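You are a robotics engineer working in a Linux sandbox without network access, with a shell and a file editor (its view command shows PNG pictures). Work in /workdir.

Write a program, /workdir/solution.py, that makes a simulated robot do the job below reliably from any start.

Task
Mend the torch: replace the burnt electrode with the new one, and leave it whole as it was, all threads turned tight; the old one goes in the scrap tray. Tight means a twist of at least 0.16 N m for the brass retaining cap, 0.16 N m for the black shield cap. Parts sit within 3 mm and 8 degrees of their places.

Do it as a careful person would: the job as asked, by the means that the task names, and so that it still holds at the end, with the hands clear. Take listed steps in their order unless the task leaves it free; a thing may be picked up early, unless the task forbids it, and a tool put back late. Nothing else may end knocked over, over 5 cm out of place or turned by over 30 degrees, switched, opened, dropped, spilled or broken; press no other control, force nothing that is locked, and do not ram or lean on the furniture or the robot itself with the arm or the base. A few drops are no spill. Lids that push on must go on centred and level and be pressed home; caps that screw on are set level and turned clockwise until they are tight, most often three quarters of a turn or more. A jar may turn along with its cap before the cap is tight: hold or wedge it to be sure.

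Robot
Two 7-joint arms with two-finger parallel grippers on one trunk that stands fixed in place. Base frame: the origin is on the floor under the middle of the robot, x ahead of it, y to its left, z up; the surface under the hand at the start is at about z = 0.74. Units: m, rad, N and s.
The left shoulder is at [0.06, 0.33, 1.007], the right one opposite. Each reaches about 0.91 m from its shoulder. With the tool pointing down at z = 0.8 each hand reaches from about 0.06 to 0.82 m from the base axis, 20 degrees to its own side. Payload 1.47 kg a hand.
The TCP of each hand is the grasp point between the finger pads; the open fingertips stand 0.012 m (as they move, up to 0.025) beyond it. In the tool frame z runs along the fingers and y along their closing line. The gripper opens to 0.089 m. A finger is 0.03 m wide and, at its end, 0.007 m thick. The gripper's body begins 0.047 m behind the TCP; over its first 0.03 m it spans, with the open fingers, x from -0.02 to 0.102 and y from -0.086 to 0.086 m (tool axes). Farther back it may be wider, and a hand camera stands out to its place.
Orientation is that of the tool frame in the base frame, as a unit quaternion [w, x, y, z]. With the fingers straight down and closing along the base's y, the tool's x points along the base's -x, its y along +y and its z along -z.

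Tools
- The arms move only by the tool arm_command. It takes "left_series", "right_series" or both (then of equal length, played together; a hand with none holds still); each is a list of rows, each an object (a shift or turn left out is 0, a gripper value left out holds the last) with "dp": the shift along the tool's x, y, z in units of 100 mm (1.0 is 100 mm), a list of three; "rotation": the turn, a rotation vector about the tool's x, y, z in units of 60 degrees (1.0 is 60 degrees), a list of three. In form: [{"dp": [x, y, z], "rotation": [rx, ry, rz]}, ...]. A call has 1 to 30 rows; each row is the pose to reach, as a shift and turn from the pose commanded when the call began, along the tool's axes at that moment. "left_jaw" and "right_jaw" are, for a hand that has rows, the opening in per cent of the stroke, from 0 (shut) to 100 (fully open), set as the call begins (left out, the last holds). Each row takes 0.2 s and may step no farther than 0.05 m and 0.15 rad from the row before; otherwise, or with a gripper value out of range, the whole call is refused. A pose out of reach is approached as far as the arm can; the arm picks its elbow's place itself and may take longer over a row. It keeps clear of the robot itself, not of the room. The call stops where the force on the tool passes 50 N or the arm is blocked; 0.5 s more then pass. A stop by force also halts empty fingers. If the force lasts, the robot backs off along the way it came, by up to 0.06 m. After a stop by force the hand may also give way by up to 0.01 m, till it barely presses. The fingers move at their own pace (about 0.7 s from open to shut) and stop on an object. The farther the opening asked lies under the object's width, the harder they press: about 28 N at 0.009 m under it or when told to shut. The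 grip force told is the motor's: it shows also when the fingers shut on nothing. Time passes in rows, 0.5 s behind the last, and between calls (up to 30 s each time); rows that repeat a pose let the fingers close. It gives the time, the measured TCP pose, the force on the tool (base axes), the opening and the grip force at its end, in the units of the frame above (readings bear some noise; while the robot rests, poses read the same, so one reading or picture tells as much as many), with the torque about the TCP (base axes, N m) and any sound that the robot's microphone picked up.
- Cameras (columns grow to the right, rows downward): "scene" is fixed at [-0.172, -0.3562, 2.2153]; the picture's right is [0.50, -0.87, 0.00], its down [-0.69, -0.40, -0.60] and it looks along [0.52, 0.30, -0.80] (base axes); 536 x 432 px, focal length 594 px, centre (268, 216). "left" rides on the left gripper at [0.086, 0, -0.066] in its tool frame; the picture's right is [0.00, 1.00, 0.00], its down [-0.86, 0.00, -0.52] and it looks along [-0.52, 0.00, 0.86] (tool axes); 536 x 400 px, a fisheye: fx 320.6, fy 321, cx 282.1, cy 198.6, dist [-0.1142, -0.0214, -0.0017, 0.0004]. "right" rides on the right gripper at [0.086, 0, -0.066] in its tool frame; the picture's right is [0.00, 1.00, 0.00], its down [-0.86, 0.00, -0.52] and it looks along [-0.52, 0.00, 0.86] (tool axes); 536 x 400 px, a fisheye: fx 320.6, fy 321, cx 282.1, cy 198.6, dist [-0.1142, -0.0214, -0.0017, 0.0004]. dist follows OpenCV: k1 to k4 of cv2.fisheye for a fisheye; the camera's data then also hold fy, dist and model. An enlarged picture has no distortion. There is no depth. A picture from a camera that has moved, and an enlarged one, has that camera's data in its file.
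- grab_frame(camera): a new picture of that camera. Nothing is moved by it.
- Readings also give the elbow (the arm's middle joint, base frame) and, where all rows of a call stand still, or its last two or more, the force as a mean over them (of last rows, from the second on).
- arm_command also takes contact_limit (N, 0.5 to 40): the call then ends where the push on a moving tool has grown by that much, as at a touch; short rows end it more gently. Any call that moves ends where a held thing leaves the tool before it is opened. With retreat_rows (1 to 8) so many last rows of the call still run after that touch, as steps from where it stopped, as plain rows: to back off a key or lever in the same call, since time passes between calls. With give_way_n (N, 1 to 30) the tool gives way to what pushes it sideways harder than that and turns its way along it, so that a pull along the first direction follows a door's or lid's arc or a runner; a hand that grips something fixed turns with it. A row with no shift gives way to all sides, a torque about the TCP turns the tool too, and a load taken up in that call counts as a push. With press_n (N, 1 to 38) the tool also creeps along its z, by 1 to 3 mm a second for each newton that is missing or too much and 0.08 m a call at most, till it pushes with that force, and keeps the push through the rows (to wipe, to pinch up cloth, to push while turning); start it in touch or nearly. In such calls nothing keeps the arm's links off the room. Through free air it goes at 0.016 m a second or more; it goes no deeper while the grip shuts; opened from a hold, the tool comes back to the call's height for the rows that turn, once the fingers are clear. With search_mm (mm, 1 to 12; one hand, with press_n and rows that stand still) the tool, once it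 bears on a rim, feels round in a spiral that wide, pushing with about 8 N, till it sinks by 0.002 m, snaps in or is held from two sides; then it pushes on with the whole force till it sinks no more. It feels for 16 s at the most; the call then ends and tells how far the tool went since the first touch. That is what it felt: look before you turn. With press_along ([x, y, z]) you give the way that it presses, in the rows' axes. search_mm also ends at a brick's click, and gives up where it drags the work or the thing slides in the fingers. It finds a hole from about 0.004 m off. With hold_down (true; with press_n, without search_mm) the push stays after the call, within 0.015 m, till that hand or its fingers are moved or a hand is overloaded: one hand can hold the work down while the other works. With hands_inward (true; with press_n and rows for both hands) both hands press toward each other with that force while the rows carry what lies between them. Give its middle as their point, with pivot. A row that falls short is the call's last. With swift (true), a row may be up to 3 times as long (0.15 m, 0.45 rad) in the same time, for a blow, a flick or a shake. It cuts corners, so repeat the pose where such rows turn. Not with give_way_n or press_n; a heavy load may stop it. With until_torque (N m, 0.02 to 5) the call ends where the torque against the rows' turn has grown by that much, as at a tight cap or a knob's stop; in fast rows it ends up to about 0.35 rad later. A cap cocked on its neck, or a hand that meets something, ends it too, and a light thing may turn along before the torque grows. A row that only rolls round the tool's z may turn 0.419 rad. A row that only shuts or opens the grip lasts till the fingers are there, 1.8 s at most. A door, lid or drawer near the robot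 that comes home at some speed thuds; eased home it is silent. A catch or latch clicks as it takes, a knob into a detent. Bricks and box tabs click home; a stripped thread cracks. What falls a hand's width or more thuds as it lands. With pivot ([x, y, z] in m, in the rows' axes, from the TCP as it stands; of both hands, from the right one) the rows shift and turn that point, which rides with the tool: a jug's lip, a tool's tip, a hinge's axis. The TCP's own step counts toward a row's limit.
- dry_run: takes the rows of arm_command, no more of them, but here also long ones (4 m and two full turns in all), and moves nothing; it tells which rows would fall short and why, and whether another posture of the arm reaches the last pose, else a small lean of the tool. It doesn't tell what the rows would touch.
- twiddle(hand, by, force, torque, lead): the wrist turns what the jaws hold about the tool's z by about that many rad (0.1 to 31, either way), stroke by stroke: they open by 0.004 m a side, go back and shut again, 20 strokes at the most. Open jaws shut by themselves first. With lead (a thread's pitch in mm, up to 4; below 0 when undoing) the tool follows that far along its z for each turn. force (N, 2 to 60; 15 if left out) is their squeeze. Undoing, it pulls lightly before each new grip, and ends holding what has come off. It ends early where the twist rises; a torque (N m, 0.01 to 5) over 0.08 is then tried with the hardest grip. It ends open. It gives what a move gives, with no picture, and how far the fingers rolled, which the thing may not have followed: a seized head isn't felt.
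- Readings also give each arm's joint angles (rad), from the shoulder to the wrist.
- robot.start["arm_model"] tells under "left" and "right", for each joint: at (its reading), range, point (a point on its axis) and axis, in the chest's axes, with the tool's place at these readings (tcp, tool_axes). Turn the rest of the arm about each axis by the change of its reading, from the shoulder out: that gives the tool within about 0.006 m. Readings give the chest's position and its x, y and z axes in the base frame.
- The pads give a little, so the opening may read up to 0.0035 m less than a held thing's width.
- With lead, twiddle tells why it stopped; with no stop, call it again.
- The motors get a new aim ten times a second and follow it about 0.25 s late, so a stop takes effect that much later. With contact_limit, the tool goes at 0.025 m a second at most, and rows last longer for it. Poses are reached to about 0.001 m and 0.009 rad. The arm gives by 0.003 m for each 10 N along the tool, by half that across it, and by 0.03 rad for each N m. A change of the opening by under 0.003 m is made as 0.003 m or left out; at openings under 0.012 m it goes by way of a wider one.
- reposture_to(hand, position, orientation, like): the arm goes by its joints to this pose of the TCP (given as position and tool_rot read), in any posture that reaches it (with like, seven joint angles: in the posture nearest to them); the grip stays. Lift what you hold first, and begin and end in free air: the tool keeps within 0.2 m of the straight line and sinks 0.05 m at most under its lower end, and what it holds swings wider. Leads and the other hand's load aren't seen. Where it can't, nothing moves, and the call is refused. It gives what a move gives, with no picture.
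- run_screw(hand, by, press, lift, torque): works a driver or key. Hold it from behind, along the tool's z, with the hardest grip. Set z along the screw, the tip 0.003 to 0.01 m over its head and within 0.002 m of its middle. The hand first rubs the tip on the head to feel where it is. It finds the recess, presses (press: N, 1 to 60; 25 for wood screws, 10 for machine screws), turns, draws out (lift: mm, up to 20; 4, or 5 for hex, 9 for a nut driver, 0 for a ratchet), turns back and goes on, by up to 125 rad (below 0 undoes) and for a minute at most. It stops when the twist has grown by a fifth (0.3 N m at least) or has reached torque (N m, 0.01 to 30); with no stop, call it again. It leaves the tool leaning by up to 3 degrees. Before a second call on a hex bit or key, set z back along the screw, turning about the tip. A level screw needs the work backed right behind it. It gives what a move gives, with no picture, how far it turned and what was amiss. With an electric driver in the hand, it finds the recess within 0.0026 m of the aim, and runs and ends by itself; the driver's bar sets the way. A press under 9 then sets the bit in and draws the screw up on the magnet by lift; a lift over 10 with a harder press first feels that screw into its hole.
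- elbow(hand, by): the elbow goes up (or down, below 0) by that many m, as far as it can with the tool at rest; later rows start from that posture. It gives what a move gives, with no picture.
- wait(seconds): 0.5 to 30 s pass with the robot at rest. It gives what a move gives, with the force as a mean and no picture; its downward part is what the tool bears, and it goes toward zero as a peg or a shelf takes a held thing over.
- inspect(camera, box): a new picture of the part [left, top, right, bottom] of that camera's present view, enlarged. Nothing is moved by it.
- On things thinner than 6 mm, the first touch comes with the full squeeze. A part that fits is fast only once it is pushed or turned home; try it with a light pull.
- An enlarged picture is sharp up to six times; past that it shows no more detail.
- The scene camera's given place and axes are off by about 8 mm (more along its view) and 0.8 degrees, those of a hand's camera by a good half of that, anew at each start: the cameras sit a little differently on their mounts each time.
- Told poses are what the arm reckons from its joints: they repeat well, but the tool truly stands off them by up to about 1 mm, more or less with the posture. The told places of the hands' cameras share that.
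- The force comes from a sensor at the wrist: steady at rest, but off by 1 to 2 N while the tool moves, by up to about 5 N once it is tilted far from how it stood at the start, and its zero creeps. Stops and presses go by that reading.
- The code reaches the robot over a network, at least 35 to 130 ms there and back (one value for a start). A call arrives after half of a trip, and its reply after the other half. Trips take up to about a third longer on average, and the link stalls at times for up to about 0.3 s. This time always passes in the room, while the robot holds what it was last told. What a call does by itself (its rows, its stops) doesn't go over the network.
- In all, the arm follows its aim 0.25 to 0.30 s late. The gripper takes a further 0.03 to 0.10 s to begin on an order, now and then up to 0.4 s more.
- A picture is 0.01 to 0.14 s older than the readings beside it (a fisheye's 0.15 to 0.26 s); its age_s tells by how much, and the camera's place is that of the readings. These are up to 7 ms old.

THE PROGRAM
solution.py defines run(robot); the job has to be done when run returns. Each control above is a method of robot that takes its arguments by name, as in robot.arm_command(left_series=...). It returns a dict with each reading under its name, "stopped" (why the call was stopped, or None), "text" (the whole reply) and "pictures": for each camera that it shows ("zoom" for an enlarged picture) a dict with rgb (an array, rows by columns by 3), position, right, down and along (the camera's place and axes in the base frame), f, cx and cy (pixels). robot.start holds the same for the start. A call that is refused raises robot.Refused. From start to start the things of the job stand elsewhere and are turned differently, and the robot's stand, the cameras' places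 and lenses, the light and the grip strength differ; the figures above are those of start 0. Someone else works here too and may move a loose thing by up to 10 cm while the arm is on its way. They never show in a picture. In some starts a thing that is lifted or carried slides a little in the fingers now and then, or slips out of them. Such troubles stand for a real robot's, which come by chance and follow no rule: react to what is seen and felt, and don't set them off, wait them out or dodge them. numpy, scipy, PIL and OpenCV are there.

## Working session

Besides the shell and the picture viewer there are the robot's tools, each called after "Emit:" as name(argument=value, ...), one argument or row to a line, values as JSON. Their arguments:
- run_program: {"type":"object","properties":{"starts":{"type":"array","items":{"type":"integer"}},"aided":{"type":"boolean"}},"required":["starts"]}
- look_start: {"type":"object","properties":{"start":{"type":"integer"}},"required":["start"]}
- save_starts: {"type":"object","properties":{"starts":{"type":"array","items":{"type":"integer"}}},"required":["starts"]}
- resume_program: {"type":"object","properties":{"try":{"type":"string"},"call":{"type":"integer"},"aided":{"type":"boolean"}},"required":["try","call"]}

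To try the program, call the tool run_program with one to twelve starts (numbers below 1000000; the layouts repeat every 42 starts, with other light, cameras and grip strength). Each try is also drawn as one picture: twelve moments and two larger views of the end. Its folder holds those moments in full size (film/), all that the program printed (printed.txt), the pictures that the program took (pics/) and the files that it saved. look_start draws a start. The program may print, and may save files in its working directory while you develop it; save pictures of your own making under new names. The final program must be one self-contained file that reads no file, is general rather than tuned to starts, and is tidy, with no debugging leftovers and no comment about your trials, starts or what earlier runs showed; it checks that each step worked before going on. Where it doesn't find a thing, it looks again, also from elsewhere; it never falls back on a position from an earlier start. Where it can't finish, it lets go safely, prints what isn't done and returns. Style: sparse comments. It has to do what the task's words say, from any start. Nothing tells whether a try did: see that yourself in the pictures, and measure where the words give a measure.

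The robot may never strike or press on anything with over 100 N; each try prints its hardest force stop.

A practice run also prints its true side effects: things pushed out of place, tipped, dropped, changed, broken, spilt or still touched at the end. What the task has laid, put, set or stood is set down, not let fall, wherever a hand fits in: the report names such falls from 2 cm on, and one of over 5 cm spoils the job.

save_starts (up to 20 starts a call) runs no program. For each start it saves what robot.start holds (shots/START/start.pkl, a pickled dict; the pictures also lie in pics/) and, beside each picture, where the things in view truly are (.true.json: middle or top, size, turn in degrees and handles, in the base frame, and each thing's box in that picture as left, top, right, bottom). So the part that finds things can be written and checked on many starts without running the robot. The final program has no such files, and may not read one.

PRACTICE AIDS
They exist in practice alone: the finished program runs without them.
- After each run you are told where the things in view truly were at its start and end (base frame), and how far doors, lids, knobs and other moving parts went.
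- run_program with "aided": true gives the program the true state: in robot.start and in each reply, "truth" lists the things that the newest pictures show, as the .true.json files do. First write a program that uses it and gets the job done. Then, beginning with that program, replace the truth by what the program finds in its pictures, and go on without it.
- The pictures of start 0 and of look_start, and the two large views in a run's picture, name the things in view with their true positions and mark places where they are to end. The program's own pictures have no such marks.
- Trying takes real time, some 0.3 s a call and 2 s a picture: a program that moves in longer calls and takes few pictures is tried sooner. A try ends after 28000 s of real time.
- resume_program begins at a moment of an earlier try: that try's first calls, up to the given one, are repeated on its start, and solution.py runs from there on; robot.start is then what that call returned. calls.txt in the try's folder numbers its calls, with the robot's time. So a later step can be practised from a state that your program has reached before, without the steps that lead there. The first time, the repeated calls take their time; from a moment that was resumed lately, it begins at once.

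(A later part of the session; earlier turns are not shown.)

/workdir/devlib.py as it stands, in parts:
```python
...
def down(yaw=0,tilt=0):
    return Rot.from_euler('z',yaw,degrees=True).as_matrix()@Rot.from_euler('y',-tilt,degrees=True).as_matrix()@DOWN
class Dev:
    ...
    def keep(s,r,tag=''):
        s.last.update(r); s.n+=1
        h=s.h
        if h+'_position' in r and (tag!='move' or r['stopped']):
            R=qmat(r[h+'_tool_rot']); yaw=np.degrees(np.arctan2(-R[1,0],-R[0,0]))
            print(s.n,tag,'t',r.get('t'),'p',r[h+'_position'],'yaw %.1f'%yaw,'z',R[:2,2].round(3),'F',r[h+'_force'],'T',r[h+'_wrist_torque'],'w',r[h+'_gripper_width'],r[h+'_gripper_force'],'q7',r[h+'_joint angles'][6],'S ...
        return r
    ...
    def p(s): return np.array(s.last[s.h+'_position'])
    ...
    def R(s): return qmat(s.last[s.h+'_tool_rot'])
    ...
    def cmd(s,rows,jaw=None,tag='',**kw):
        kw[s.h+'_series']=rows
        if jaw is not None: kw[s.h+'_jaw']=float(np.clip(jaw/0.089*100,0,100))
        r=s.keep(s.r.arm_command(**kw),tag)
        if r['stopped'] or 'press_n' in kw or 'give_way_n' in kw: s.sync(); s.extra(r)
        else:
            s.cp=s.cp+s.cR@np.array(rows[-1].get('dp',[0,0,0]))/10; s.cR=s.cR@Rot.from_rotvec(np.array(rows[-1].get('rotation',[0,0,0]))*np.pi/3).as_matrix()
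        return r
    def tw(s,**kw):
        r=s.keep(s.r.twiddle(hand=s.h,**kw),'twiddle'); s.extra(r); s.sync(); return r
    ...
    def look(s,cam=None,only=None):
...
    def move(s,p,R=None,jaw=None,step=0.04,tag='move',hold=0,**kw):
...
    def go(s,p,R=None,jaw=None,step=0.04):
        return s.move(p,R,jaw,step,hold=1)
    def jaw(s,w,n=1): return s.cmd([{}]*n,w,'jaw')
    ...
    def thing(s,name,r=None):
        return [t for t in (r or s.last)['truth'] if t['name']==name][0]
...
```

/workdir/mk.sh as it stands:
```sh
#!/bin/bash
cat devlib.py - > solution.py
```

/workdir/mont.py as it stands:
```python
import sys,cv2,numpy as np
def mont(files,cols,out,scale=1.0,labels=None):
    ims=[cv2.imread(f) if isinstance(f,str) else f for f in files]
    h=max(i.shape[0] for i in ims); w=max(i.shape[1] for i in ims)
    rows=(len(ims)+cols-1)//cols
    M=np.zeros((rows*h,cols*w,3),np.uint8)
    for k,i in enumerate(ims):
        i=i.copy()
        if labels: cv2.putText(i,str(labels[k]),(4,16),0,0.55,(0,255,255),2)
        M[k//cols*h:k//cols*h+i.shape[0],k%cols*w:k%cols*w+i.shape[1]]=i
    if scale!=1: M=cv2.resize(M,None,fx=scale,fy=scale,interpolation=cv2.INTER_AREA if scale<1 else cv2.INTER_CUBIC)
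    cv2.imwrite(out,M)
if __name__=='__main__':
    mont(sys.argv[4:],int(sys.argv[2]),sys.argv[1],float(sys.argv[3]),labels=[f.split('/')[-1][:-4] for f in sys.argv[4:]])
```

View /workdir/v/a.png

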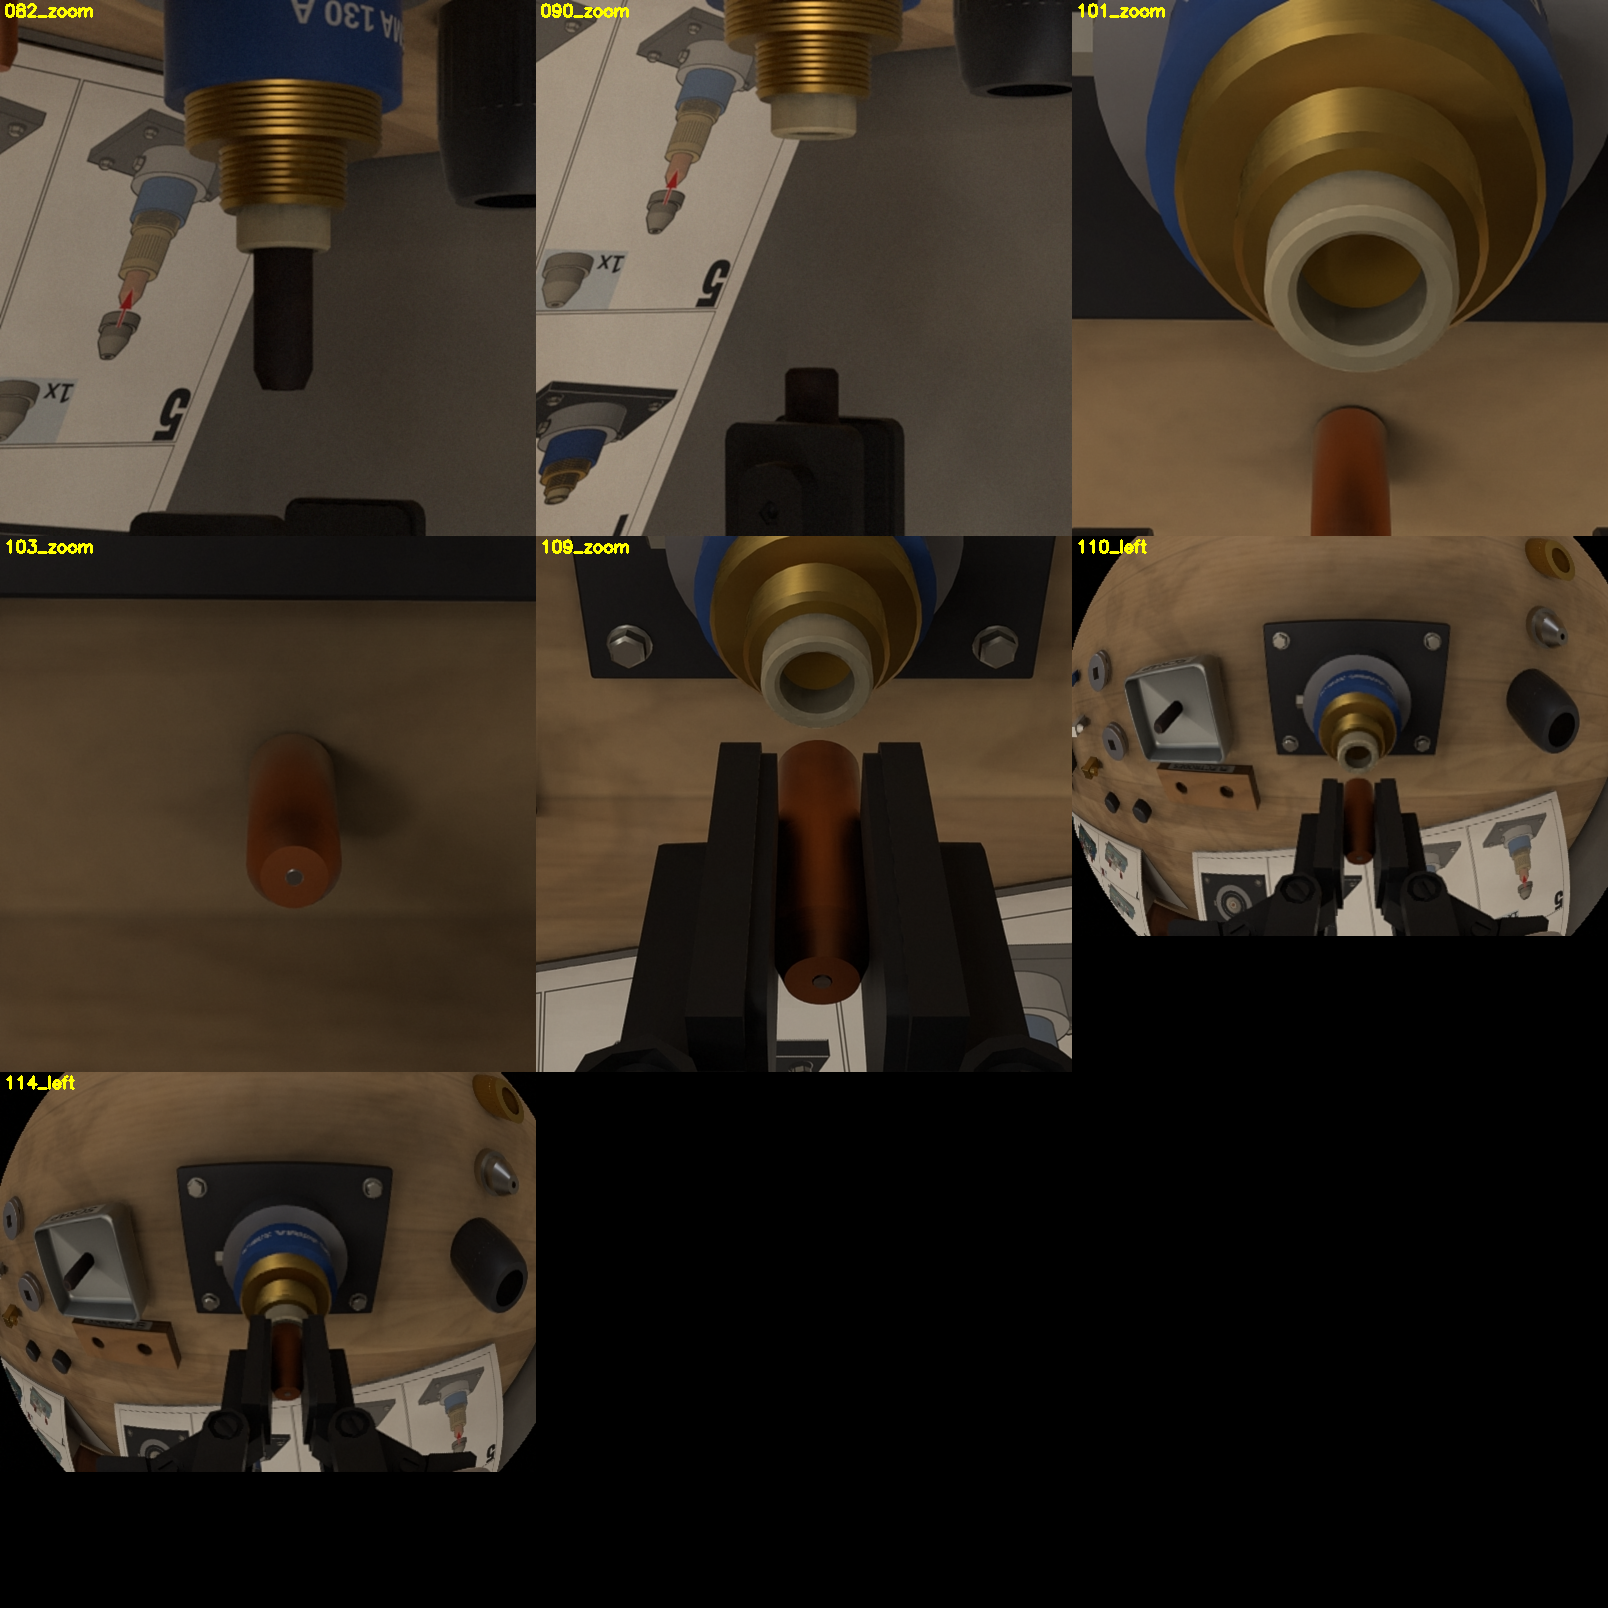

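```bash
cd /workdir; ./mk.sh <<'E'
def run(robot):
    d=Dev(robot)
    c=np.array([.6,.21,.82])
    d.jaw(0.025); d.go([0.6,0.21,0.92],down(0))
    def fetch(name,z,w):
        d.go([0.52,0.35,0.90],down(0),jaw=w); d.look(only=[]); p=d.thing(name)['centre']
        d.go([p[0],p[1],0.85]); d.go([p[0],p[1],z]); d.jaw(0); d.go([p[0],p[1],0.92]); d.go([.6,.21,.92])
    fetch('copper nozzle',0.784,0.04)
    d.go([.6,.21,.897]); d.move([.6,.21,.85],contact_limit=4,step=0.004); d.look(only=['nozzle'])
    d.jaw(0.035); d.go([0.6,0.21,0.92],down(0))
    fetch('brass retaining cap',0.774,0.05)
    d.go([.6,.21,.897]); d.move([.6,.21,.83],contact_limit=4,step=0.004); d.look(only=['brass'])
    for k in range(3):
        r=d.tw(by=31,force=20,lead=1.5,torque=0.25); d.look(only=['brass'])
        if r['stopped']: break
E
```

```text
(no output)
```

Emit:
resume_program(
  try="runs/011_start1",
  call=92,
  aided=true,
)

```text
start 1: the program ran to its end; ended at 446 s after 28 calls; force stops 0; side effects: none; picture: runs/012_start1/film.png
truly, at the start (base frame, m): new electrode middle [0.676, 0.21, 0.758], turned 14.0 degrees; torch shield middle [0.6, 0.21, 0.85], turned -90.0 degrees; black shield cap middle [0.6, 0.21, 0.82], turned -90.0 degrees; plasma scrap top [0.608, 0.068, 0.744], turned -88.0 degrees; drive roll middle [0.56, -0.038, 0.747], turned -90.0 degrees; blue wire guide middle [0.555, -0.124, 0.755], turned -90.0 degrees; white wire guide middle [0.615, -0.12, 0.755], turned -90.0 degrees; scrap tray middle [0.608, 0.068, 0.752], turned -88.0 degrees; drive roll middle [0.64, -0.038, 0.747], turned -90.0 degrees; brass wire guide middle [0.675, -0.123, 0.755], turned -90.0 degrees
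truly, at the end (base frame, m): copper nozzle middle [0.6, 0.21, 0.837], turned -89.0 degrees; torch shield middle [0.54, 0.35, 0.755], turned -89.0 degrees; brass retaining cap middle [0.6, 0.21, 0.819], turned 150.0 degrees; black shield cap middle [0.6, 0.349, 0.767], turned 91.0 degrees; burnt electrode middle [0.607, 0.068, 0.762], turned -90.0 degrees; plasma scrap top [0.608, 0.068, 0.744], turned -88.0 degrees; scrap tray middle [0.608, 0.068, 0.752], turned -88.0 degrees; leaflet middle [0.844, 0.238, 0.873], turned -77.0 degrees; drive roll middle [0.56, -0.038, 0.747], turned -90.0 degrees; drive roll middle [0.64, -0.038, 0.747], turned -90.0 degrees; blue wire guide middle [0.555, -0.124, 0.755], turned -90.0 degrees; black roll knob middle [0.735, -0.04, 0.749], turned -90.0 degrees; white wire guide middle [0.615, -0.12, 0.755], turned -90.0 degrees; brass wire guide middle [0.675, -0.123, 0.755], turned -90.0 degrees; black roll knob middle [0.735, -0.11, 0.749], turned -90.0 degrees
1 jaw t 325.1 p [0.6006, 0.2104, 0.8494] yaw -0.2 z [0.002 0.002] F [-0.4, 0.3, -0.1] T [-0.05, -0.06, 0.0] w 0.0248 0.1 q7 2.73 
6 jaw t 331.9 p [0.4197, 0.3498, 0.7844] yaw 0.1 z [-0.002 -0.   ] F [-0.6, 0.2, 0.1] T [-0.01, -0.09, -0.01] w 0.0196 27.4 q7 2.271 
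10 move t 339.4 p [0.6, 0.2098, 0.8586] yaw 0.1 z [0. 0.] F [-0.6, 0.4, 0.3] T [-0.01, -0.09, 0.0] w 0.0196 28.1 q7 2.742 STOP stopped in row 12 (left hand): the force on the tool changed by as much as was asked; the 
     []
     copper nozzle [0.6, 0.21, 0.837] [0.025, 0.025, 0.046] -89.0 0 [0.814, 0.86]
11 jaw t 340.4 p [0.6, 0.2098, 0.8585] yaw 0.1 z [0. 0.] F [-0.4, -0.2, -0.3] T [0.02, -0.07, 0.0] w 0.0348 0.1 q7 2.742 
16 jaw t 347.6 p [0.4775, 0.3505, 0.774] yaw 0.1 z [0. 0.] F [-0.5, -0.1, 0.2] T [-0.01, -0.09, -0.01] w 0.0337 27.5 q7 2.3 
20 move t 355.5 p [0.5999, 0.2103, 0.8468] yaw 0.2 z [0.002 0.   ] F [-0.3, 0.3, -0.4] T [-0.03, -0.05, -0.01] w 0.0337 27.6 q7 2.735 STOP stopped in row 15 (left hand): the force on the tool changed by as much as was asked; the 
     []
     brass retaining cap [0.601, 0.21, 0.828] [0.034, 0.034, 0.031] 92.0 0 [0.813, 0.844]
21 twiddle t 420.5 p [0.6009, 0.2103, 0.8416] yaw 49.5 z [0.014 0.004] F [-0.2, 0.1, -0.1] T [-0.01, -0.05, 0.0] w 0.0508 0.0 q7 -1.944 
     ['fingers rolled: 21.118', 'strokes: 7']
     brass retaining cap [0.6, 0.21, 0.819] [0.034, 0.034, 0.031] -38.0 0 [0.804, 0.835]
22 twiddle t 446.0 p [0.6009, 0.21, 0.841] yaw 105.3 z [ 0.009 -0.002] F [-0.3, 0.4, -0.3] T [-0.05, -0.07, -0.01] w 0.0508 0.1 q7 -1.025 STOP the twist at the wrist rose to the torque asked for
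     ['fingers rolled: 2.723', 'strokes: 3']
     brass retaining cap [0.6, 0.21, 0.819] [0.034, 0.034, 0.031] 150.0 0 [0.803, 0.834]
```

```bash
cd /workdir; grep twiddle runs/012_start1/calls.txt; ./mk.sh <<'E'
def run(robot):
    d=Dev(robot)
    def turn(a,n=1,**kw):
        r=d.cmd([dict(rotation=[0,0,a*(k+1)/n/(np.pi/3)]) for k in range(n)]+[dict(rotation=[0,0,a/(np.pi/3)])],tag='move',**kw)
        yaw=np.degrees(np.arctan2(-d.R[1,0],-d.R[0,0]))
        print('%.1f:%.2f'%(yaw,r['left_wrist_torque'][2]),r.get('heard',''),end='; ')
    d.go([.6,.21,.835],down(105)); d.jaw(0)
    for k in range(12): turn(-0.1)
    print()
    for k in range(22): turn(0.1)
    print()
    d.look(only=['brass'])
E
```

```text
8 42.8 s twiddle
9 109.7 s twiddle
37 214.2 s twiddle
38 260.7 s twiddle
117 420.5 s twiddle
119 446.0 s twiddle
```

Emit:
resume_program(
  try="runs/012_start1",
  call=119,
  aided=true,
)

```text
start 1: the program ran to its end; ended at 482 s after 37 calls; force stops 0; side effects: plasma inner is still touched; picture: runs/013_start1/film.png
truly, at the start (base frame, m): new electrode middle [0.676, 0.21, 0.758], turned 14.0 degrees; torch shield middle [0.6, 0.21, 0.85], turned -90.0 degrees; black shield cap middle [0.6, 0.21, 0.82], turned -90.0 degrees; plasma scrap top [0.608, 0.068, 0.744], turned -88.0 degrees; drive roll middle [0.56, -0.038, 0.747], turned -90.0 degrees; blue wire guide middle [0.555, -0.124, 0.755], turned -90.0 degrees; white wire guide middle [0.615, -0.12, 0.755], turned -90.0 degrees; scrap tray middle [0.608, 0.068, 0.752], turned -88.0 degrees; drive roll middle [0.64, -0.038, 0.747], turned -90.0 degrees; brass wire guide middle [0.675, -0.123, 0.755], turned -90.0 degrees
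truly, at the end (base frame, m): copper nozzle middle [0.6, 0.21, 0.837], turned -89.0 degrees; torch shield middle [0.54, 0.35, 0.755], turned -89.0 degrees; brass retaining cap middle [0.6, 0.21, 0.819], turned 141.0 degrees; black shield cap middle [0.6, 0.349, 0.767], turned 91.0 degrees; burnt electrode middle [0.607, 0.068, 0.762], turned -90.0 degrees; plasma scrap top [0.608, 0.068, 0.744], turned -88.0 degrees; scrap tray middle [0.608, 0.068, 0.752], turned -88.0 degrees; leaflet middle [0.844, 0.238, 0.873], turned -77.0 degrees; drive roll middle [0.56, -0.038, 0.747], turned -90.0 degrees; drive roll middle [0.64, -0.038, 0.747], turned -90.0 degrees; blue wire guide middle [0.555, -0.124, 0.755], turned -90.0 degrees; black roll knob middle [0.735, -0.04, 0.749], turned -90.0 degrees; white wire guide middle [0.615, -0.12, 0.755], turned -90.0 degrees; brass wire guide middle [0.675, -0.123, 0.755], turned -90.0 degrees; black roll knob middle [0.735, -0.11, 0.749], turned -90.0 degrees
2 jaw t 448.2 p [0.6008, 0.2101, 0.8348] yaw 105.3 z [0.003 0.   ] F [1.5, 0.6, 0.1] T [-0.04, -0.07, -0.02] w 0.0325 27.0 q7 -1.023 
110.4:-0.22 ; 116.1:-0.14 ; 122.3:-0.08 ; 127.9:-0.03 ; 133.6:-0.03 ; 139.3:-0.04 ; 145.0:-0.04 ; 150.7:-0.03 ; 156.7:-0.04 ; 162.1:-0.03 ; 168.2:-0.04 ; 173.7:-0.03 ; 
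168.4:0.03 ; 162.5:0.03 ; 156.9:0.02 ; 151.0:0.03 ; 145.4:0.02 ; 139.8:0.02 ; 134.0:0.02 ; 128.0:0.01 ; 122.5:0.07 ; 116.9:0.11 ; 111.3:0.18 ; 105.7:0.25 ; 100.0:0.28 ; 94.7:0.43 ; 89.0:0.47 ; 83.0:0.32 ; 76.5:0.07 ; 70.7:0.10 ; 65.5:0.29 ; 59.9:0.40 ; 53.9:0.32 ; 48.3:0.24 ; 
     brass retaining cap [0.6, 0.21, 0.819] [0.034, 0.034, 0.031] 141.0 0 [0.803, 0.834]
```

```bash
cd /workdir; ./mk.sh <<'E'
def run(robot):
    d=Dev(robot)
    def turn(a,n=1,**kw):
        r=d.cmd([dict(rotation=[0,0,a*(k+1)/n/(np.pi/3)]) for k in range(n)]+[dict(rotation=[0,0,a/(np.pi/3)])],tag='move',**kw)
        yaw=np.degrees(np.arctan2(-d.R[1,0],-d.R[0,0]))
        print('%.1f:%.2f'%(yaw,r['left_wrist_torque'][2]),r.get('heard',''),end='; ')
    d.go([0.6,0.21,0.92],down(105)); d.go([0.6,0.21,0.92],down(0))
    def fetch(name,z,w,h):
        d.go([0.52,0.35,0.90],down(0),jaw=w); d.look(only=[]); p=d.thing(name)['centre']
        d.go([p[0],p[1],0.86]); d.go([p[0],p[1],z]); d.jaw(0); d.go([p[0],p[1],h]); d.go([.6,.21,h])
    fetch('torch shield',0.767,0.05,0.90)
    d.move([.6,.21,.85],contact_limit=4,step=0.004); d.look(only=['torch shield'])
    d.jaw(0.05); d.go([0.6,0.21,0.92],down(0))
    fetch('black shield cap',0.774,0.07,0.915)
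    d.move([.6,.21,.82],contact_limit=4,step=0.004); d.look(only=['shield'])
    for k in range(3):
        r=d.tw(by=31,force=20,lead=2,torque=0.25); d.look(only=['shield'])
        if r['stopped']: break
    d.jaw(0)
    for k in range(8): turn(-0.1)
    print()
    for k in range(14): turn(0.1)
    print()
    d.look(only=['shield'])
E
```

```text
(no output)
```

Emit:
resume_program(
  try="runs/012_start1",
  call=119,
  aided=true,
)

```text
start 1: the program ran to its end; ended at 499 s after 48 calls; force stops 0; side effects: none; picture: runs/014_start1/film.png
truly, at the start (base frame, m): new electrode middle [0.676, 0.21, 0.758], turned 14.0 degrees; torch shield middle [0.6, 0.21, 0.85], turned -90.0 degrees; black shield cap middle [0.6, 0.21, 0.82], turned -90.0 degrees; plasma scrap top [0.608, 0.068, 0.744], turned -88.0 degrees; drive roll middle [0.56, -0.038, 0.747], turned -90.0 degrees; blue wire guide middle [0.555, -0.124, 0.755], turned -90.0 degrees; white wire guide middle [0.615, -0.12, 0.755], turned -90.0 degrees; scrap tray middle [0.608, 0.068, 0.752], turned -88.0 degrees; drive roll middle [0.64, -0.038, 0.747], turned -90.0 degrees; brass wire guide middle [0.675, -0.123, 0.755], turned -90.0 degrees
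truly, at the end (base frame, m): copper nozzle middle [0.6, 0.21, 0.837], turned -90.0 degrees; torch shield middle [0.54, 0.35, 0.755], turned -89.0 degrees; brass retaining cap middle [0.6, 0.21, 0.819], turned 150.0 degrees; black shield cap middle [0.6, 0.349, 0.767], turned 91.0 degrees; burnt electrode middle [0.607, 0.068, 0.762], turned -90.0 degrees; plasma scrap top [0.608, 0.068, 0.744], turned -88.0 degrees; scrap tray middle [0.608, 0.068, 0.752], turned -88.0 degrees; leaflet middle [0.844, 0.238, 0.873], turned -77.0 degrees; drive roll middle [0.56, -0.038, 0.747], turned -90.0 degrees; drive roll middle [0.64, -0.038, 0.747], turned -90.0 degrees; blue wire guide middle [0.555, -0.124, 0.755], turned -90.0 degrees; black roll knob middle [0.735, -0.04, 0.749], turned -90.0 degrees; white wire guide middle [0.615, -0.12, 0.755], turned -90.0 degrees; brass wire guide middle [0.675, -0.123, 0.755], turned -90.0 degrees; black roll knob middle [0.735, -0.11, 0.749], turned -90.0 degrees
ield [0.54, 0.35, 0.755] [0.033, 0.033, 0.031] -89.0 0 [0.74, 0.771]
10 jaw t 462.1 p [0.6011, 0.2118, 0.885] yaw 0.2 z [-0.004  0.002] F [-0.2, 0.5, -0.2] T [-0.09, -0.04, -0.02] w 0.0496 0.1 q7 -2.581 
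13 move t 466.3 p [0.5698, 0.3506, 0.8776] yaw -0.3 z [-0.006  0.006] F [-0.4, 0.2, -0.3] T [-0.04, -0.07, -0.01] w 0.0695 0.1 q7 -2.876 STOP stopped in row 4 (left hand): the arm was blocked; the commanded pose is now the measured 
     ['the left forearm leant on something, up to 23 N', 'stops so far: 2']
14 move t 468.0 p [0.5723, 0.3508, 0.8729] yaw -0.5 z [-0.002  0.01 ] F [-0.4, 0.7, -0.1] T [-0.09, -0.08, -0.02] w 0.0695 0.0 q7 -2.896 STOP stopped in row 2 (left hand): the arm was blocked (forearm on something outside); the comm
     ['the left forearm leant on something, up to 44 N', 'hardest press of base, trunk or arm so far: 43 N', 'stops so far: 3']
15 jaw t 469.4 p [0.5722, 0.3505, 0.873] yaw -0.5 z [0.   0.01] F [-0.7, 0.4, 0.0] T [-0.07, -0.12, -0.01] w 0.0 23.2 q7 -2.896 
18 move t 474.8 p [0.6, 0.2102, 0.885] yaw -0.5 z [-0.002  0.01 ] F [-0.6, 0.7, 0.5] T [-0.1, -0.06, 0.0] w 0.0 22.6 q7 -2.608 STOP stopped in row 10 (left hand): the force on the tool changed by as much as was asked; the 
     ['hardest press of base, trunk or arm so far: 43 N', 'stops so far: 3']
     torch shield [0.54, 0.35, 0.755] [0.033, 0.033, 0.031] -89.0 0 [0.74, 0.771]
     black shield cap [0.6, 0.349, 0.767] [0.048, 0.048, 0.054] 91.0 0 [0.74, 0.794]
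19 twiddle t 476.9 p [0.6, 0.2101, 0.885] yaw -0.5 z [0.   0.01] F [-0.3, 0.5, -0.2] T [-0.07, -0.06, -0.01] w 0.0 22.9 q7 -2.608 STOP the jaws are shut, and hold nothing
     ['hardest press of base, trunk or arm so far: 43 N', 'stops so far: 3', 'fingers rolled: 0.0', 'strokes: 0']
     torch shield [0.54, 0.35, 0.755] [0.033, 0.033, 0.031] -89.0 0 [0.74, 0.771]
     black shield cap [0.6, 0.349, 0.767] [0.048, 0.048, 0.054] 91.0 0 [0.74, 0.794]
20 jaw t 477.8 p [0.6, 0.2101, 0.885] yaw -0.5 z [0.   0.01] F [-0.6, 0.3, -0.1] T [-0.05, -0.1, 0.0] w 0.0 22.7 q7 -2.608 
5.2:-0.02 ; 10.9:0.00 ; 16.7:-0.01 ; 22.5:-0.01 ; 28.0:-0.01 ; 33.7:-0.01 ; 39.7:-0.01 ; 45.4:-0.01 ; 
39.6:-0.02 ; 33.8:-0.01 ; 28.4:-0.01 ; 22.7:-0.01 ; 17.0:-0.01 ; 11.0:-0.01 ; 5.5:-0.02 ; -0.3:-0.02 ; -6.2:-0.01 ; -11.9:-0.01 ; -17.8:0.00 ; -23.3:0.00 ; -29.1:0.00 ; -34.5:-0.03 ; 
     torch shield [0.54, 0.35, 0.755] [0.033, 0.033, 0.031] -89.0 0 [0.74, 0.771]
     black shield cap [0.6, 0.349, 0.767] [0.048, 0.048, 0.054] 91.0 0 [0.74, 0.794]
```

View /workdir/runs/014_start1/film.png

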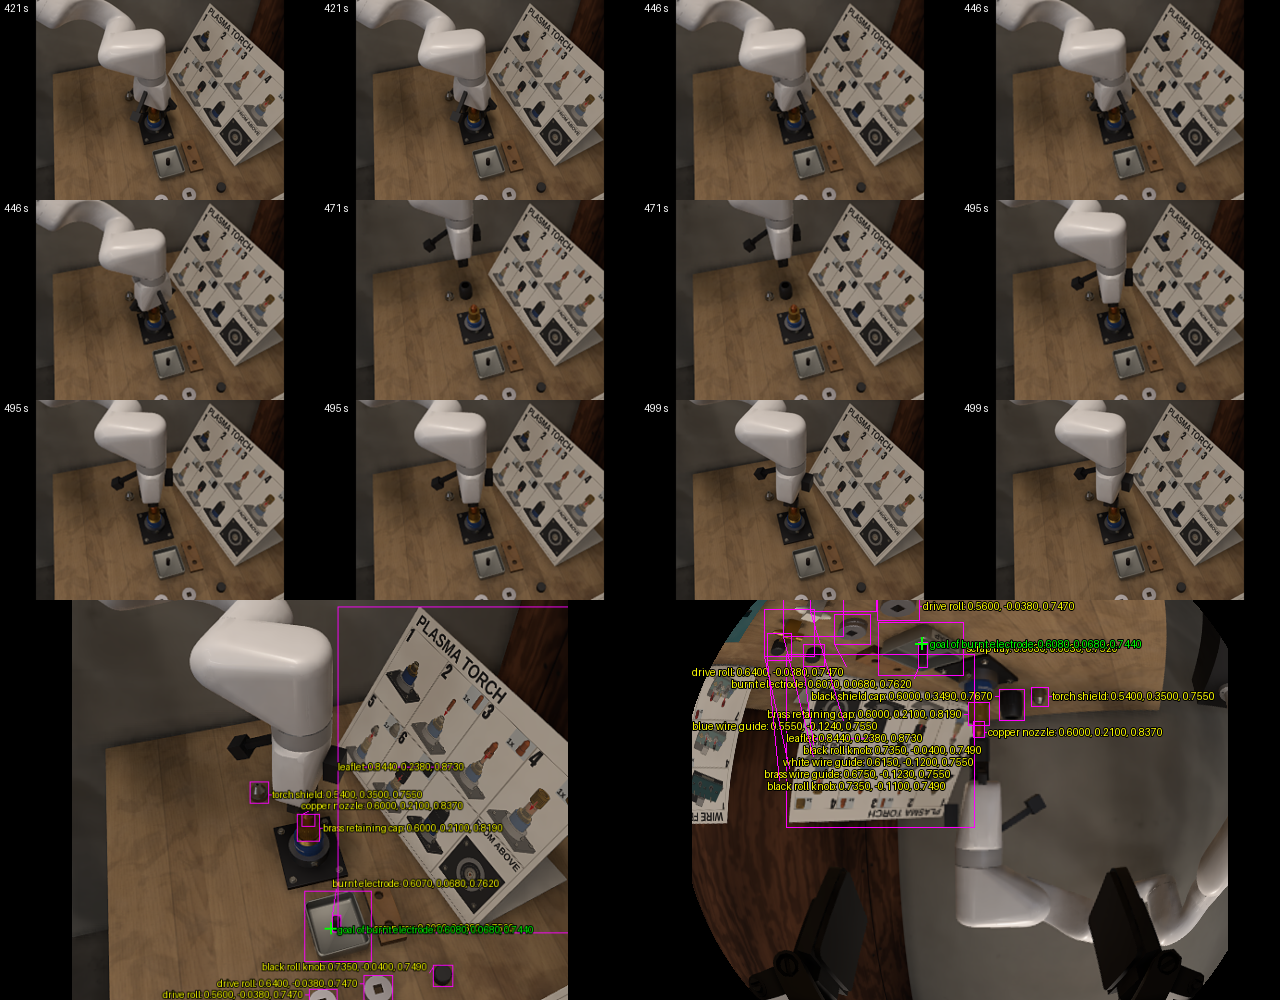

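```bash
cd /workdir; head -8 runs/014_start1/printed.txt | cut -c1-260; sed -n 119,128p runs/014_start1/calls.txt | tr '\n' ';'
```

```text
5 move t 455.0 p [0.5389, 0.3498, 0.8395] yaw -0.2 z [-0.002 -0.002] F [-0.2, 0.1, 0.0] T [-0.02, -0.06, 0.0] w 0.0508 0.1 q7 -2.864 STOP stopped in row 3 (left hand): the arm was blocked (forearm on something outside); the comm
     ['the left forearm leant on something, up to 17 N', 'stops so far: 1']
6 jaw t 456.1 p [0.5388, 0.3507, 0.8394] yaw 0.1 z [-0.002 -0.   ] F [-0.1, 0.4, 0.1] T [-0.06, -0.03, 0.0] w 0.0 22.9 q7 -2.859 
9 move t 460.9 p [0.6013, 0.2119, 0.885] yaw 0.2 z [-0.004 -0.   ] F [-0.3, 0.9, 0.7] T [-0.1, -0.03, -0.01] w 0.0 22.3 q7 -2.581 STOP stopped in row 6 (left hand): the force on the tool changed by as much as was asked; the c
     ['stops so far: 1']
     torch shield [0.54, 0.35, 0.755] [0.033, 0.033, 0.031] -89.0 0 [0.74, 0.771]
10 jaw t 462.1 p [0.6011, 0.2118, 0.885] yaw 0.2 z [-0.004  0.002] F [-0.2, 0.5, -0.2] T [-0.09, -0.04, -0.02] w 0.0496 0.1 q7 -2.581 
13 move t 466.3 p [0.5698, 0.3506, 0.8776] yaw -0.3 z [-0.006  0.006] F [-0.4, 0.2, -0.3] T [-0.04, -0.07, -0.01] w 0.0695 0.1 q7 -2.876 STOP stopped in row 4 (left hand): the arm was blocked; the commanded pose is now the measured 
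119 446.0 s twiddle;120 447.2 s arm_command;121 450.8 s arm_command;122 452.7 s arm_command;123 452.8 s grab_frame;124 454.0 s arm_command;125 455.0 s arm_command;126 456.1 s arm_command;127 457.4 s arm_command;128 459.2 s arm_command;
```

```bash
cd /workdir; ls; ls runs; cat devlib.py | head -50
```

```text
devlib.py
mk.sh
mont.py
pics
runs
shots
solution.py
start0
tools_list.py
v
002_start1
005_start1
006_start1
007_start1
008_start1
009_start1
010_start1
011_start1
012_start1
013_start1
014_start1
import numpy as np, json, pickle
from scipy.spatial.transform import Rotation as Rot
np.set_printoptions(precision=4, suppress=True, linewidth=160)
def qmat(q): return Rot.from_quat([q[1],q[2],q[3],q[0]]).as_matrix()
DOWN=np.diag([-1.,1.,-1.])
def down(yaw=0,tilt=0):
    return Rot.from_euler('z',yaw,degrees=True).as_matrix()@Rot.from_euler('y',-tilt,degrees=True).as_matrix()@DOWN
class Dev:
    def __init__(s,robot,hand='left'):
        s.r=robot; s.h=hand; s.last=dict(robot.start); s.n=0; s.log=[]; s.sync()
    def sync(s): s.cp=s.p; s.cR=s.R
    def extra(s,r):
        print('    ',[l for l in r['text'].split('\n') if not l.startswith(('left','right','chest','t:','stopped'))])
    def keep(s,r,tag=''):
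        s.last.update(r); s.n+=1
        h=s.h
        if h+'_position' in r and (tag!='move' or r['stopped']):
            R=qmat(r[h+'_tool_rot']); yaw=np.degrees(np.arctan2(-R[1,0],-R[0,0]))
            print(s.n,tag,'t',r.get('t'),'p',r[h+'_position'],'yaw %.1f'%yaw,'z',R[:2,2].round(3),'F',r[h+'_force'],'T',r[h+'_wrist_torque'],'w',r[h+'_gripper_width'],r[h+'_gripper_force'],'q7',r[h+'_joint angles'][6],'STOP %s'%r['stopped'][:90] if r['stopped'] else '')
        return r
    @property
    def p(s): return np.array(s.last[s.h+'_position'])
    @property
    def R(s): return qmat(s.last[s.h+'_tool_rot'])
    def rows(s,p,R,step=0.04,astep=0.14,hold=0):
        d=s.cR.T@(np.array(p)-s.cp); w=Rot.from_matrix(s.cR.T@R).as_rotvec()
        n=max(1,int(np.ceil(max(np.linalg.norm(d)/step,np.linalg.norm(w)/astep))))
        return [dict(dp=list(d*k/n*10),rotation=list(w*k/n/(np.pi/3))) for k in list(range(1,n+1))+[n]*hold]
    def cmd(s,rows,jaw=None,tag='',**kw):
        kw[s.h+'_series']=rows
        if jaw is not None: kw[s.h+'_jaw']=float(np.clip(jaw/0.089*100,0,100))
        r=s.keep(s.r.arm_command(**kw),tag)
        if r['stopped'] or 'press_n' in kw or 'give_way_n' in kw: s.sync(); s.extra(r)
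        else:
            s.cp=s.cp+s.cR@np.array(rows[-1].get('dp',[0,0,0]))/10; s.cR=s.cR@Rot.from_rotvec(np.array(rows[-1].get('rotation',[0,0,0]))*np.pi/3).as_matrix()
        return r
    def tw(s,**kw):
        r=s.keep(s.r.twiddle(hand=s.h,**kw),'twiddle'); s.extra(r); s.sync(); return r
    def wait(s,t=0.5): return s.keep(s.r.wait(seconds=t),'wait')
    def look(s,cam=None,only=None):
        r=s.r.grab_frame(camera=cam or s.h); s.last['truth']=r.get('truth',[]); s.truth(r,only); return r
    def move(s,p,R=None,jaw=None,step=0.04,tag='move',hold=0,**kw):
        return s.cmd(s.rows(p,s.cR if R is None else R,step,hold=hold),jaw,tag,**kw)
    def go(s,p,R=None,jaw=None,step=0.04):
        return s.move(p,R,jaw,step,hold=1)
    def jaw(s,w,n=1): return s.cmd([{}]*n,w,'jaw')
    def truth(s,r=None,names=None):
        for t in (r or s.last).get('truth',[]):
            if any(k in t['name'] for k in('wire','roll','scrap','leaflet')): continue
            if names is None or any(k in t['name'] for k in names): print('    ',*t.values())
```

```bash
cd /workdir; cat > geo.py <<'E'
import numpy as np, json, cv2, pickle
def ray(pic,u,v):
    x=(u-pic['cx'])/pic['f']; y=(v-pic['cy'])/pic.get('fy',pic['f'])
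    if pic.get('model')=='fisheye':
        td=np.hypot(x,y); th=td; k=pic['dist']
        for _ in range(30): th=td/(1+k[0]*th**2+k[1]*th**4+k[2]*th**6+k[3]*th**8)
        s=np.sin(th)/td; d=np.array([x*s,y*s,np.cos(th)])
    else: d=np.array([x,y,1])
    return d[0]*np.array(pic['right'])+d[1]*np.array(pic['down'])+d[2]*np.array(pic['along'])
def onz(pic,u,v,z):
    d=ray(pic,u,v); p=np.array(pic['position']); return p+d*(z-p[2])/d[2]
def load(f):
    p=json.load(open(f[:-4]+'.json')); p['rgb']=cv2.imread(f)[:,:,::-1].copy()
    for k in('position','right','down','along','dist'):
        if k in p: p[k]=np.array(p[k])
    return p
def start(s): return pickle.load(open(f'shots/{s}/start.pkl','rb'))
E
python3 -c "
from geo import *
np.set_printoptions(precision=3,suppress=True)
p=start(1)['pictures']['left']
for uv in [(459,27),(457,100),(440,210),(417,268),(200,3),(356,277),(190,303)]: print(uv,onz(p,*uv,0.74))
p=start(6)['pictures']['left']
for uv in [(464,90),(450,180),(424,272),(200,68),(370,330),(202,317)]: print(uv,onz(p,*uv,0.74))
print({(tuple(np.round(start(s)['pictures']['left']['dist'],4)),start(s)['pictures']['left']['f'],start(s)['pictures']['left']['cx']) for s in range(10)})
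"
./mk.sh <<'E'
def run(robot):
    d=Dev(robot)
    c=np.array(d.thing('black shield cap')['centre'])
    def show(tag): print(tag,d.p,'elbow',d.last['left_elbow'],d.last['left_joint angles'],d.last.get("left joints allow a turn about the tool's z of"))
    show('start')
    d.go([c[0],c[1],0.92],down(60)); show('y60')
    for k in range(3):
        d.go(d.cp,down(150)); show('y150')
        d.go(d.cp,down(30)); show('y30')
    d.go([c[0]-0.15,c[1]+0.05,0.80],down(60)); show('park60')
    d.go(d.cp,down(30)); show('park30')
    d.go(d.cp,down(90)); show('park90')
    d.go([c[0],c[1],0.92],down(60)); show('y60')
    d.go([c[0],c[1]+0.12,0.92],down(60)); show('left')
    d.go([c[0],c[1]+0.12,0.80],down(60)); show('left')
    d.go([c[0],c[1]+0.12,0.92],down(60)); show('left')
    d.go([c[0],c[1],0.92],down(60)); show('y60')
    d.keep(robot.elbow(hand='left',by=0.1),'move'); show('up')
    d.go(d.cp,down(180)); show('y180')
    d.go(d.cp,down(270)); show('y270')
    d.go(d.cp,down(330)); show('y330')
    d.go(d.cp,down(200)); show('y200')
    d.go(d.cp,down(60)); show('y60')
E
```

```text
(459, 27) [0.273 0.543 0.74 ]
(457, 100) [0.391 0.543 0.74 ]
(440, 210) [0.576 0.552 0.74 ]
(417, 268) [0.704 0.543 0.74 ]
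(200, 3) [0.274 0.195 0.74 ]
(356, 277) [0.715 0.424 0.74 ]
(190, 303) [0.794 0.113 0.74 ]
(464, 90) [0.318 0.494 0.74 ]
(450, 180) [0.493 0.496 0.74 ]
(424, 272) [0.724 0.503 0.74 ]
(200, 68) [0.31  0.066 0.74 ]
(370, 330) [0.932 0.415 0.74 ]
(202, 317) [ 0.867 -0.008  0.74 ]
{((np.float64(-0.1142), np.float64(-0.0214), np.float64(-0.0017), np.float64(0.0004)), 320.6, 282.1)}
```

Emit:
run_program(
  starts=[6],
  aided=true,
)

```text
start 6: the program ran to its end; ended at 60 s after 21 calls; force stops 0; side effects: none; picture: runs/015_start6/film.png
truly, at the start (base frame, m): new electrode middle [0.791, 0.014, 0.758], turned 175.0 degrees; torch shield middle [0.65, 0.16, 0.85], turned -90.0 degrees; black shield cap middle [0.65, 0.16, 0.82], turned -90.0 degrees; plasma scrap top [0.591, 0.027, 0.744], turned -122.0 degrees; blue wire guide middle [0.605, -0.174, 0.755], turned -90.0 degrees; drive roll middle [0.61, -0.088, 0.747], turned -90.0 degrees; white wire guide middle [0.665, -0.17, 0.755], turned -90.0 degrees; scrap tray middle [0.591, 0.027, 0.752], turned -122.0 degrees; drive roll middle [0.69, -0.088, 0.747], turned -90.0 degrees; brass wire guide middle [0.725, -0.173, 0.755], turned -90.0 degrees
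truly, at the end (base frame, m): new electrode middle [0.791, 0.014, 0.758], turned 175.0 degrees; torch shield middle [0.65, 0.16, 0.85], turned -90.0 degrees; black shield cap middle [0.65, 0.16, 0.82], turned -90.0 degrees; plasma scrap top [0.591, 0.027, 0.744], turned -122.0 degrees; scrap tray middle [0.591, 0.027, 0.752], turned -122.0 degrees; drive roll middle [0.69, -0.088, 0.747], turned -90.0 degrees; drive roll middle [0.61, -0.088, 0.747], turned -90.0 degrees; black roll knob middle [0.785, -0.09, 0.749], turned -90.0 degrees; blue wire guide middle [0.605, -0.174, 0.755], turned -90.0 degrees; leaflet middle [0.983, 0.188, 0.873], turned -99.0 degrees; white wire guide middle [0.665, -0.17, 0.755], turned -90.0 degrees; brass wire guide middle [0.725, -0.173, 0.755], turned -90.0 degrees; black roll knob middle [0.785, -0.16, 0.749], turned -90.0 degrees
 [1.396, -5.236]
y150 [0.6502 0.1596 0.9202] elbow [0.2389, 0.248, 1.2301] [0.513, 0.553, -0.311, 1.445, 0.178, 1.175, -0.347] [2.967, -3.665]
y30 [0.6499 0.1601 0.9204] elbow [0.2461, 0.2799, 1.234] [0.253, 0.529, 0.035, 1.456, -0.019, 1.157, -2.328] [0.873, -5.76]
y150 [0.6504 0.16   0.9199] elbow [0.2388, 0.2479, 1.2309] [0.51, 0.55, -0.307, 1.449, 0.173, 1.169, -0.344] [2.967, -3.665]
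y30 [0.6496 0.1599 0.9197] elbow [0.2459, 0.28, 1.234] [0.251, 0.527, 0.04, 1.459, -0.023, 1.155, -2.325] [0.873, -5.76]
y150 [0.65   0.1599 0.92  ] elbow [0.238, 0.2489, 1.2311] [0.508, 0.548, -0.304, 1.452, 0.171, 1.168, -0.342] [2.967, -3.665]
y30 [0.6501 0.1602 0.9202] elbow [0.2472, 0.2809, 1.234] [0.248, 0.529, 0.044, 1.457, -0.023, 1.155, -2.327] [0.873, -5.76]
park60 [0.4997 0.2095 0.8   ] elbow [0.1731, 0.2979, 1.2801] [0.284, 0.23, -0.016, 2.292, 0.007, 0.621, -1.834] [1.222, -5.585]
park30 [0.5    0.2094 0.8002] elbow [0.1751, 0.3029, 1.2802] [0.208, 0.23, 0.059, 2.29, -0.023, 0.623, -2.335] [0.698, -6.109]
park90 [0.5    0.2097 0.8   ] elbow [0.173, 0.295, 1.28] [0.325, 0.23, -0.058, 2.29, 0.024, 0.623, -1.321] [1.745, -5.061]
y60 [0.6501 0.1597 0.9198] elbow [0.245, 0.275, 1.233] [0.291, 0.529, -0.014, 1.457, 0.01, 1.155, -1.82] [1.396, -5.236]
left [0.65   0.28   0.9202] elbow [0.2329, 0.311, 1.248] [0.122, 0.449, -0.047, 1.578, 0.026, 1.114, -2.025] [1.047, -5.585]
left [0.6496 0.2793 0.7995] elbow [0.268, 0.3032, 1.2179] [0.145, 0.606, -0.07, 1.702, 0.058, 0.838, -2.046] [1.571, -5.585]
left [0.65   0.28   0.9202] elbow [0.2329, 0.3099, 1.2479] [0.134, 0.449, -0.063, 1.58, 0.033, 1.114, -2.03] [1.047, -5.585]
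y60 [0.6498 0.1597 0.9201] elbow [0.2451, 0.277, 1.2337] [0.281, 0.527, 0.0, 1.457, 0.002, 1.155, -1.813] [1.396, -5.236]
up [0.6498 0.1601 0.9201] elbow [0.2451, 0.277, 1.2337] [0.279, 0.527, 0.0, 1.457, 0.002, 1.155, -1.813] [1.396, -5.236]
y180 [0.6499 0.1598 0.9196] elbow [0.237, 0.2441, 1.2311] [0.543, 0.552, -0.347, 1.457, 0.194, 1.164, 0.168] [3.491, -3.142]
y270 [0.6498 0.16   0.9205] elbow [0.231, 0.2159, 1.2231] [0.737, 0.611, -0.623, 1.445, 0.368, 1.203, 1.635] [5.061, -1.571]
y330 [0.65   0.1597 0.92  ] elbow [0.2272, 0.1941, 1.2122] [0.859, 0.679, -0.817, 1.435, 0.506, 1.244, 2.613] [6.109, -0.524]
y200 [0.6502 0.1595 0.9203] elbow [0.236, 0.2369, 1.229] [0.592, 0.565, -0.415, 1.449, 0.236, 1.176, 0.49] [3.84, -2.793]
y60 [0.6503 0.1605 0.9201] elbow [0.2449, 0.277, 1.2341] [0.279, 0.527, 0.0, 1.459, 0.002, 1.152, -1.819] [1.396, -5.236]
```

```bash
cd /workdir; python3 -c "
from mont import *
from geo import *
S=[32,7,22,30,38,24,3,21,23,0,41,9]
out=[]
for s in S:
    st=start(s); p=st['pictures']['scene']
    X,Y=np.meshgrid(np.arange(1.1,0.35,-0.002),np.arange(0.6,-0.2,-0.002),indexing='ij')
    d=np.stack([X,Y,X*0+0.74],-1)-p['position']
    z=d@p['along']; u=p['cx']+p['f']*(d@p['right'])/z; v=p['cy']+p['f']*(d@p['down'])/z
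    out.append(cv2.remap(p['rgb'][:,:,::-1].copy(),u.astype('f4'),v.astype('f4'),1))
mont(out,4,'v/a.png',1,S)
"
```

```text
(no output)
```

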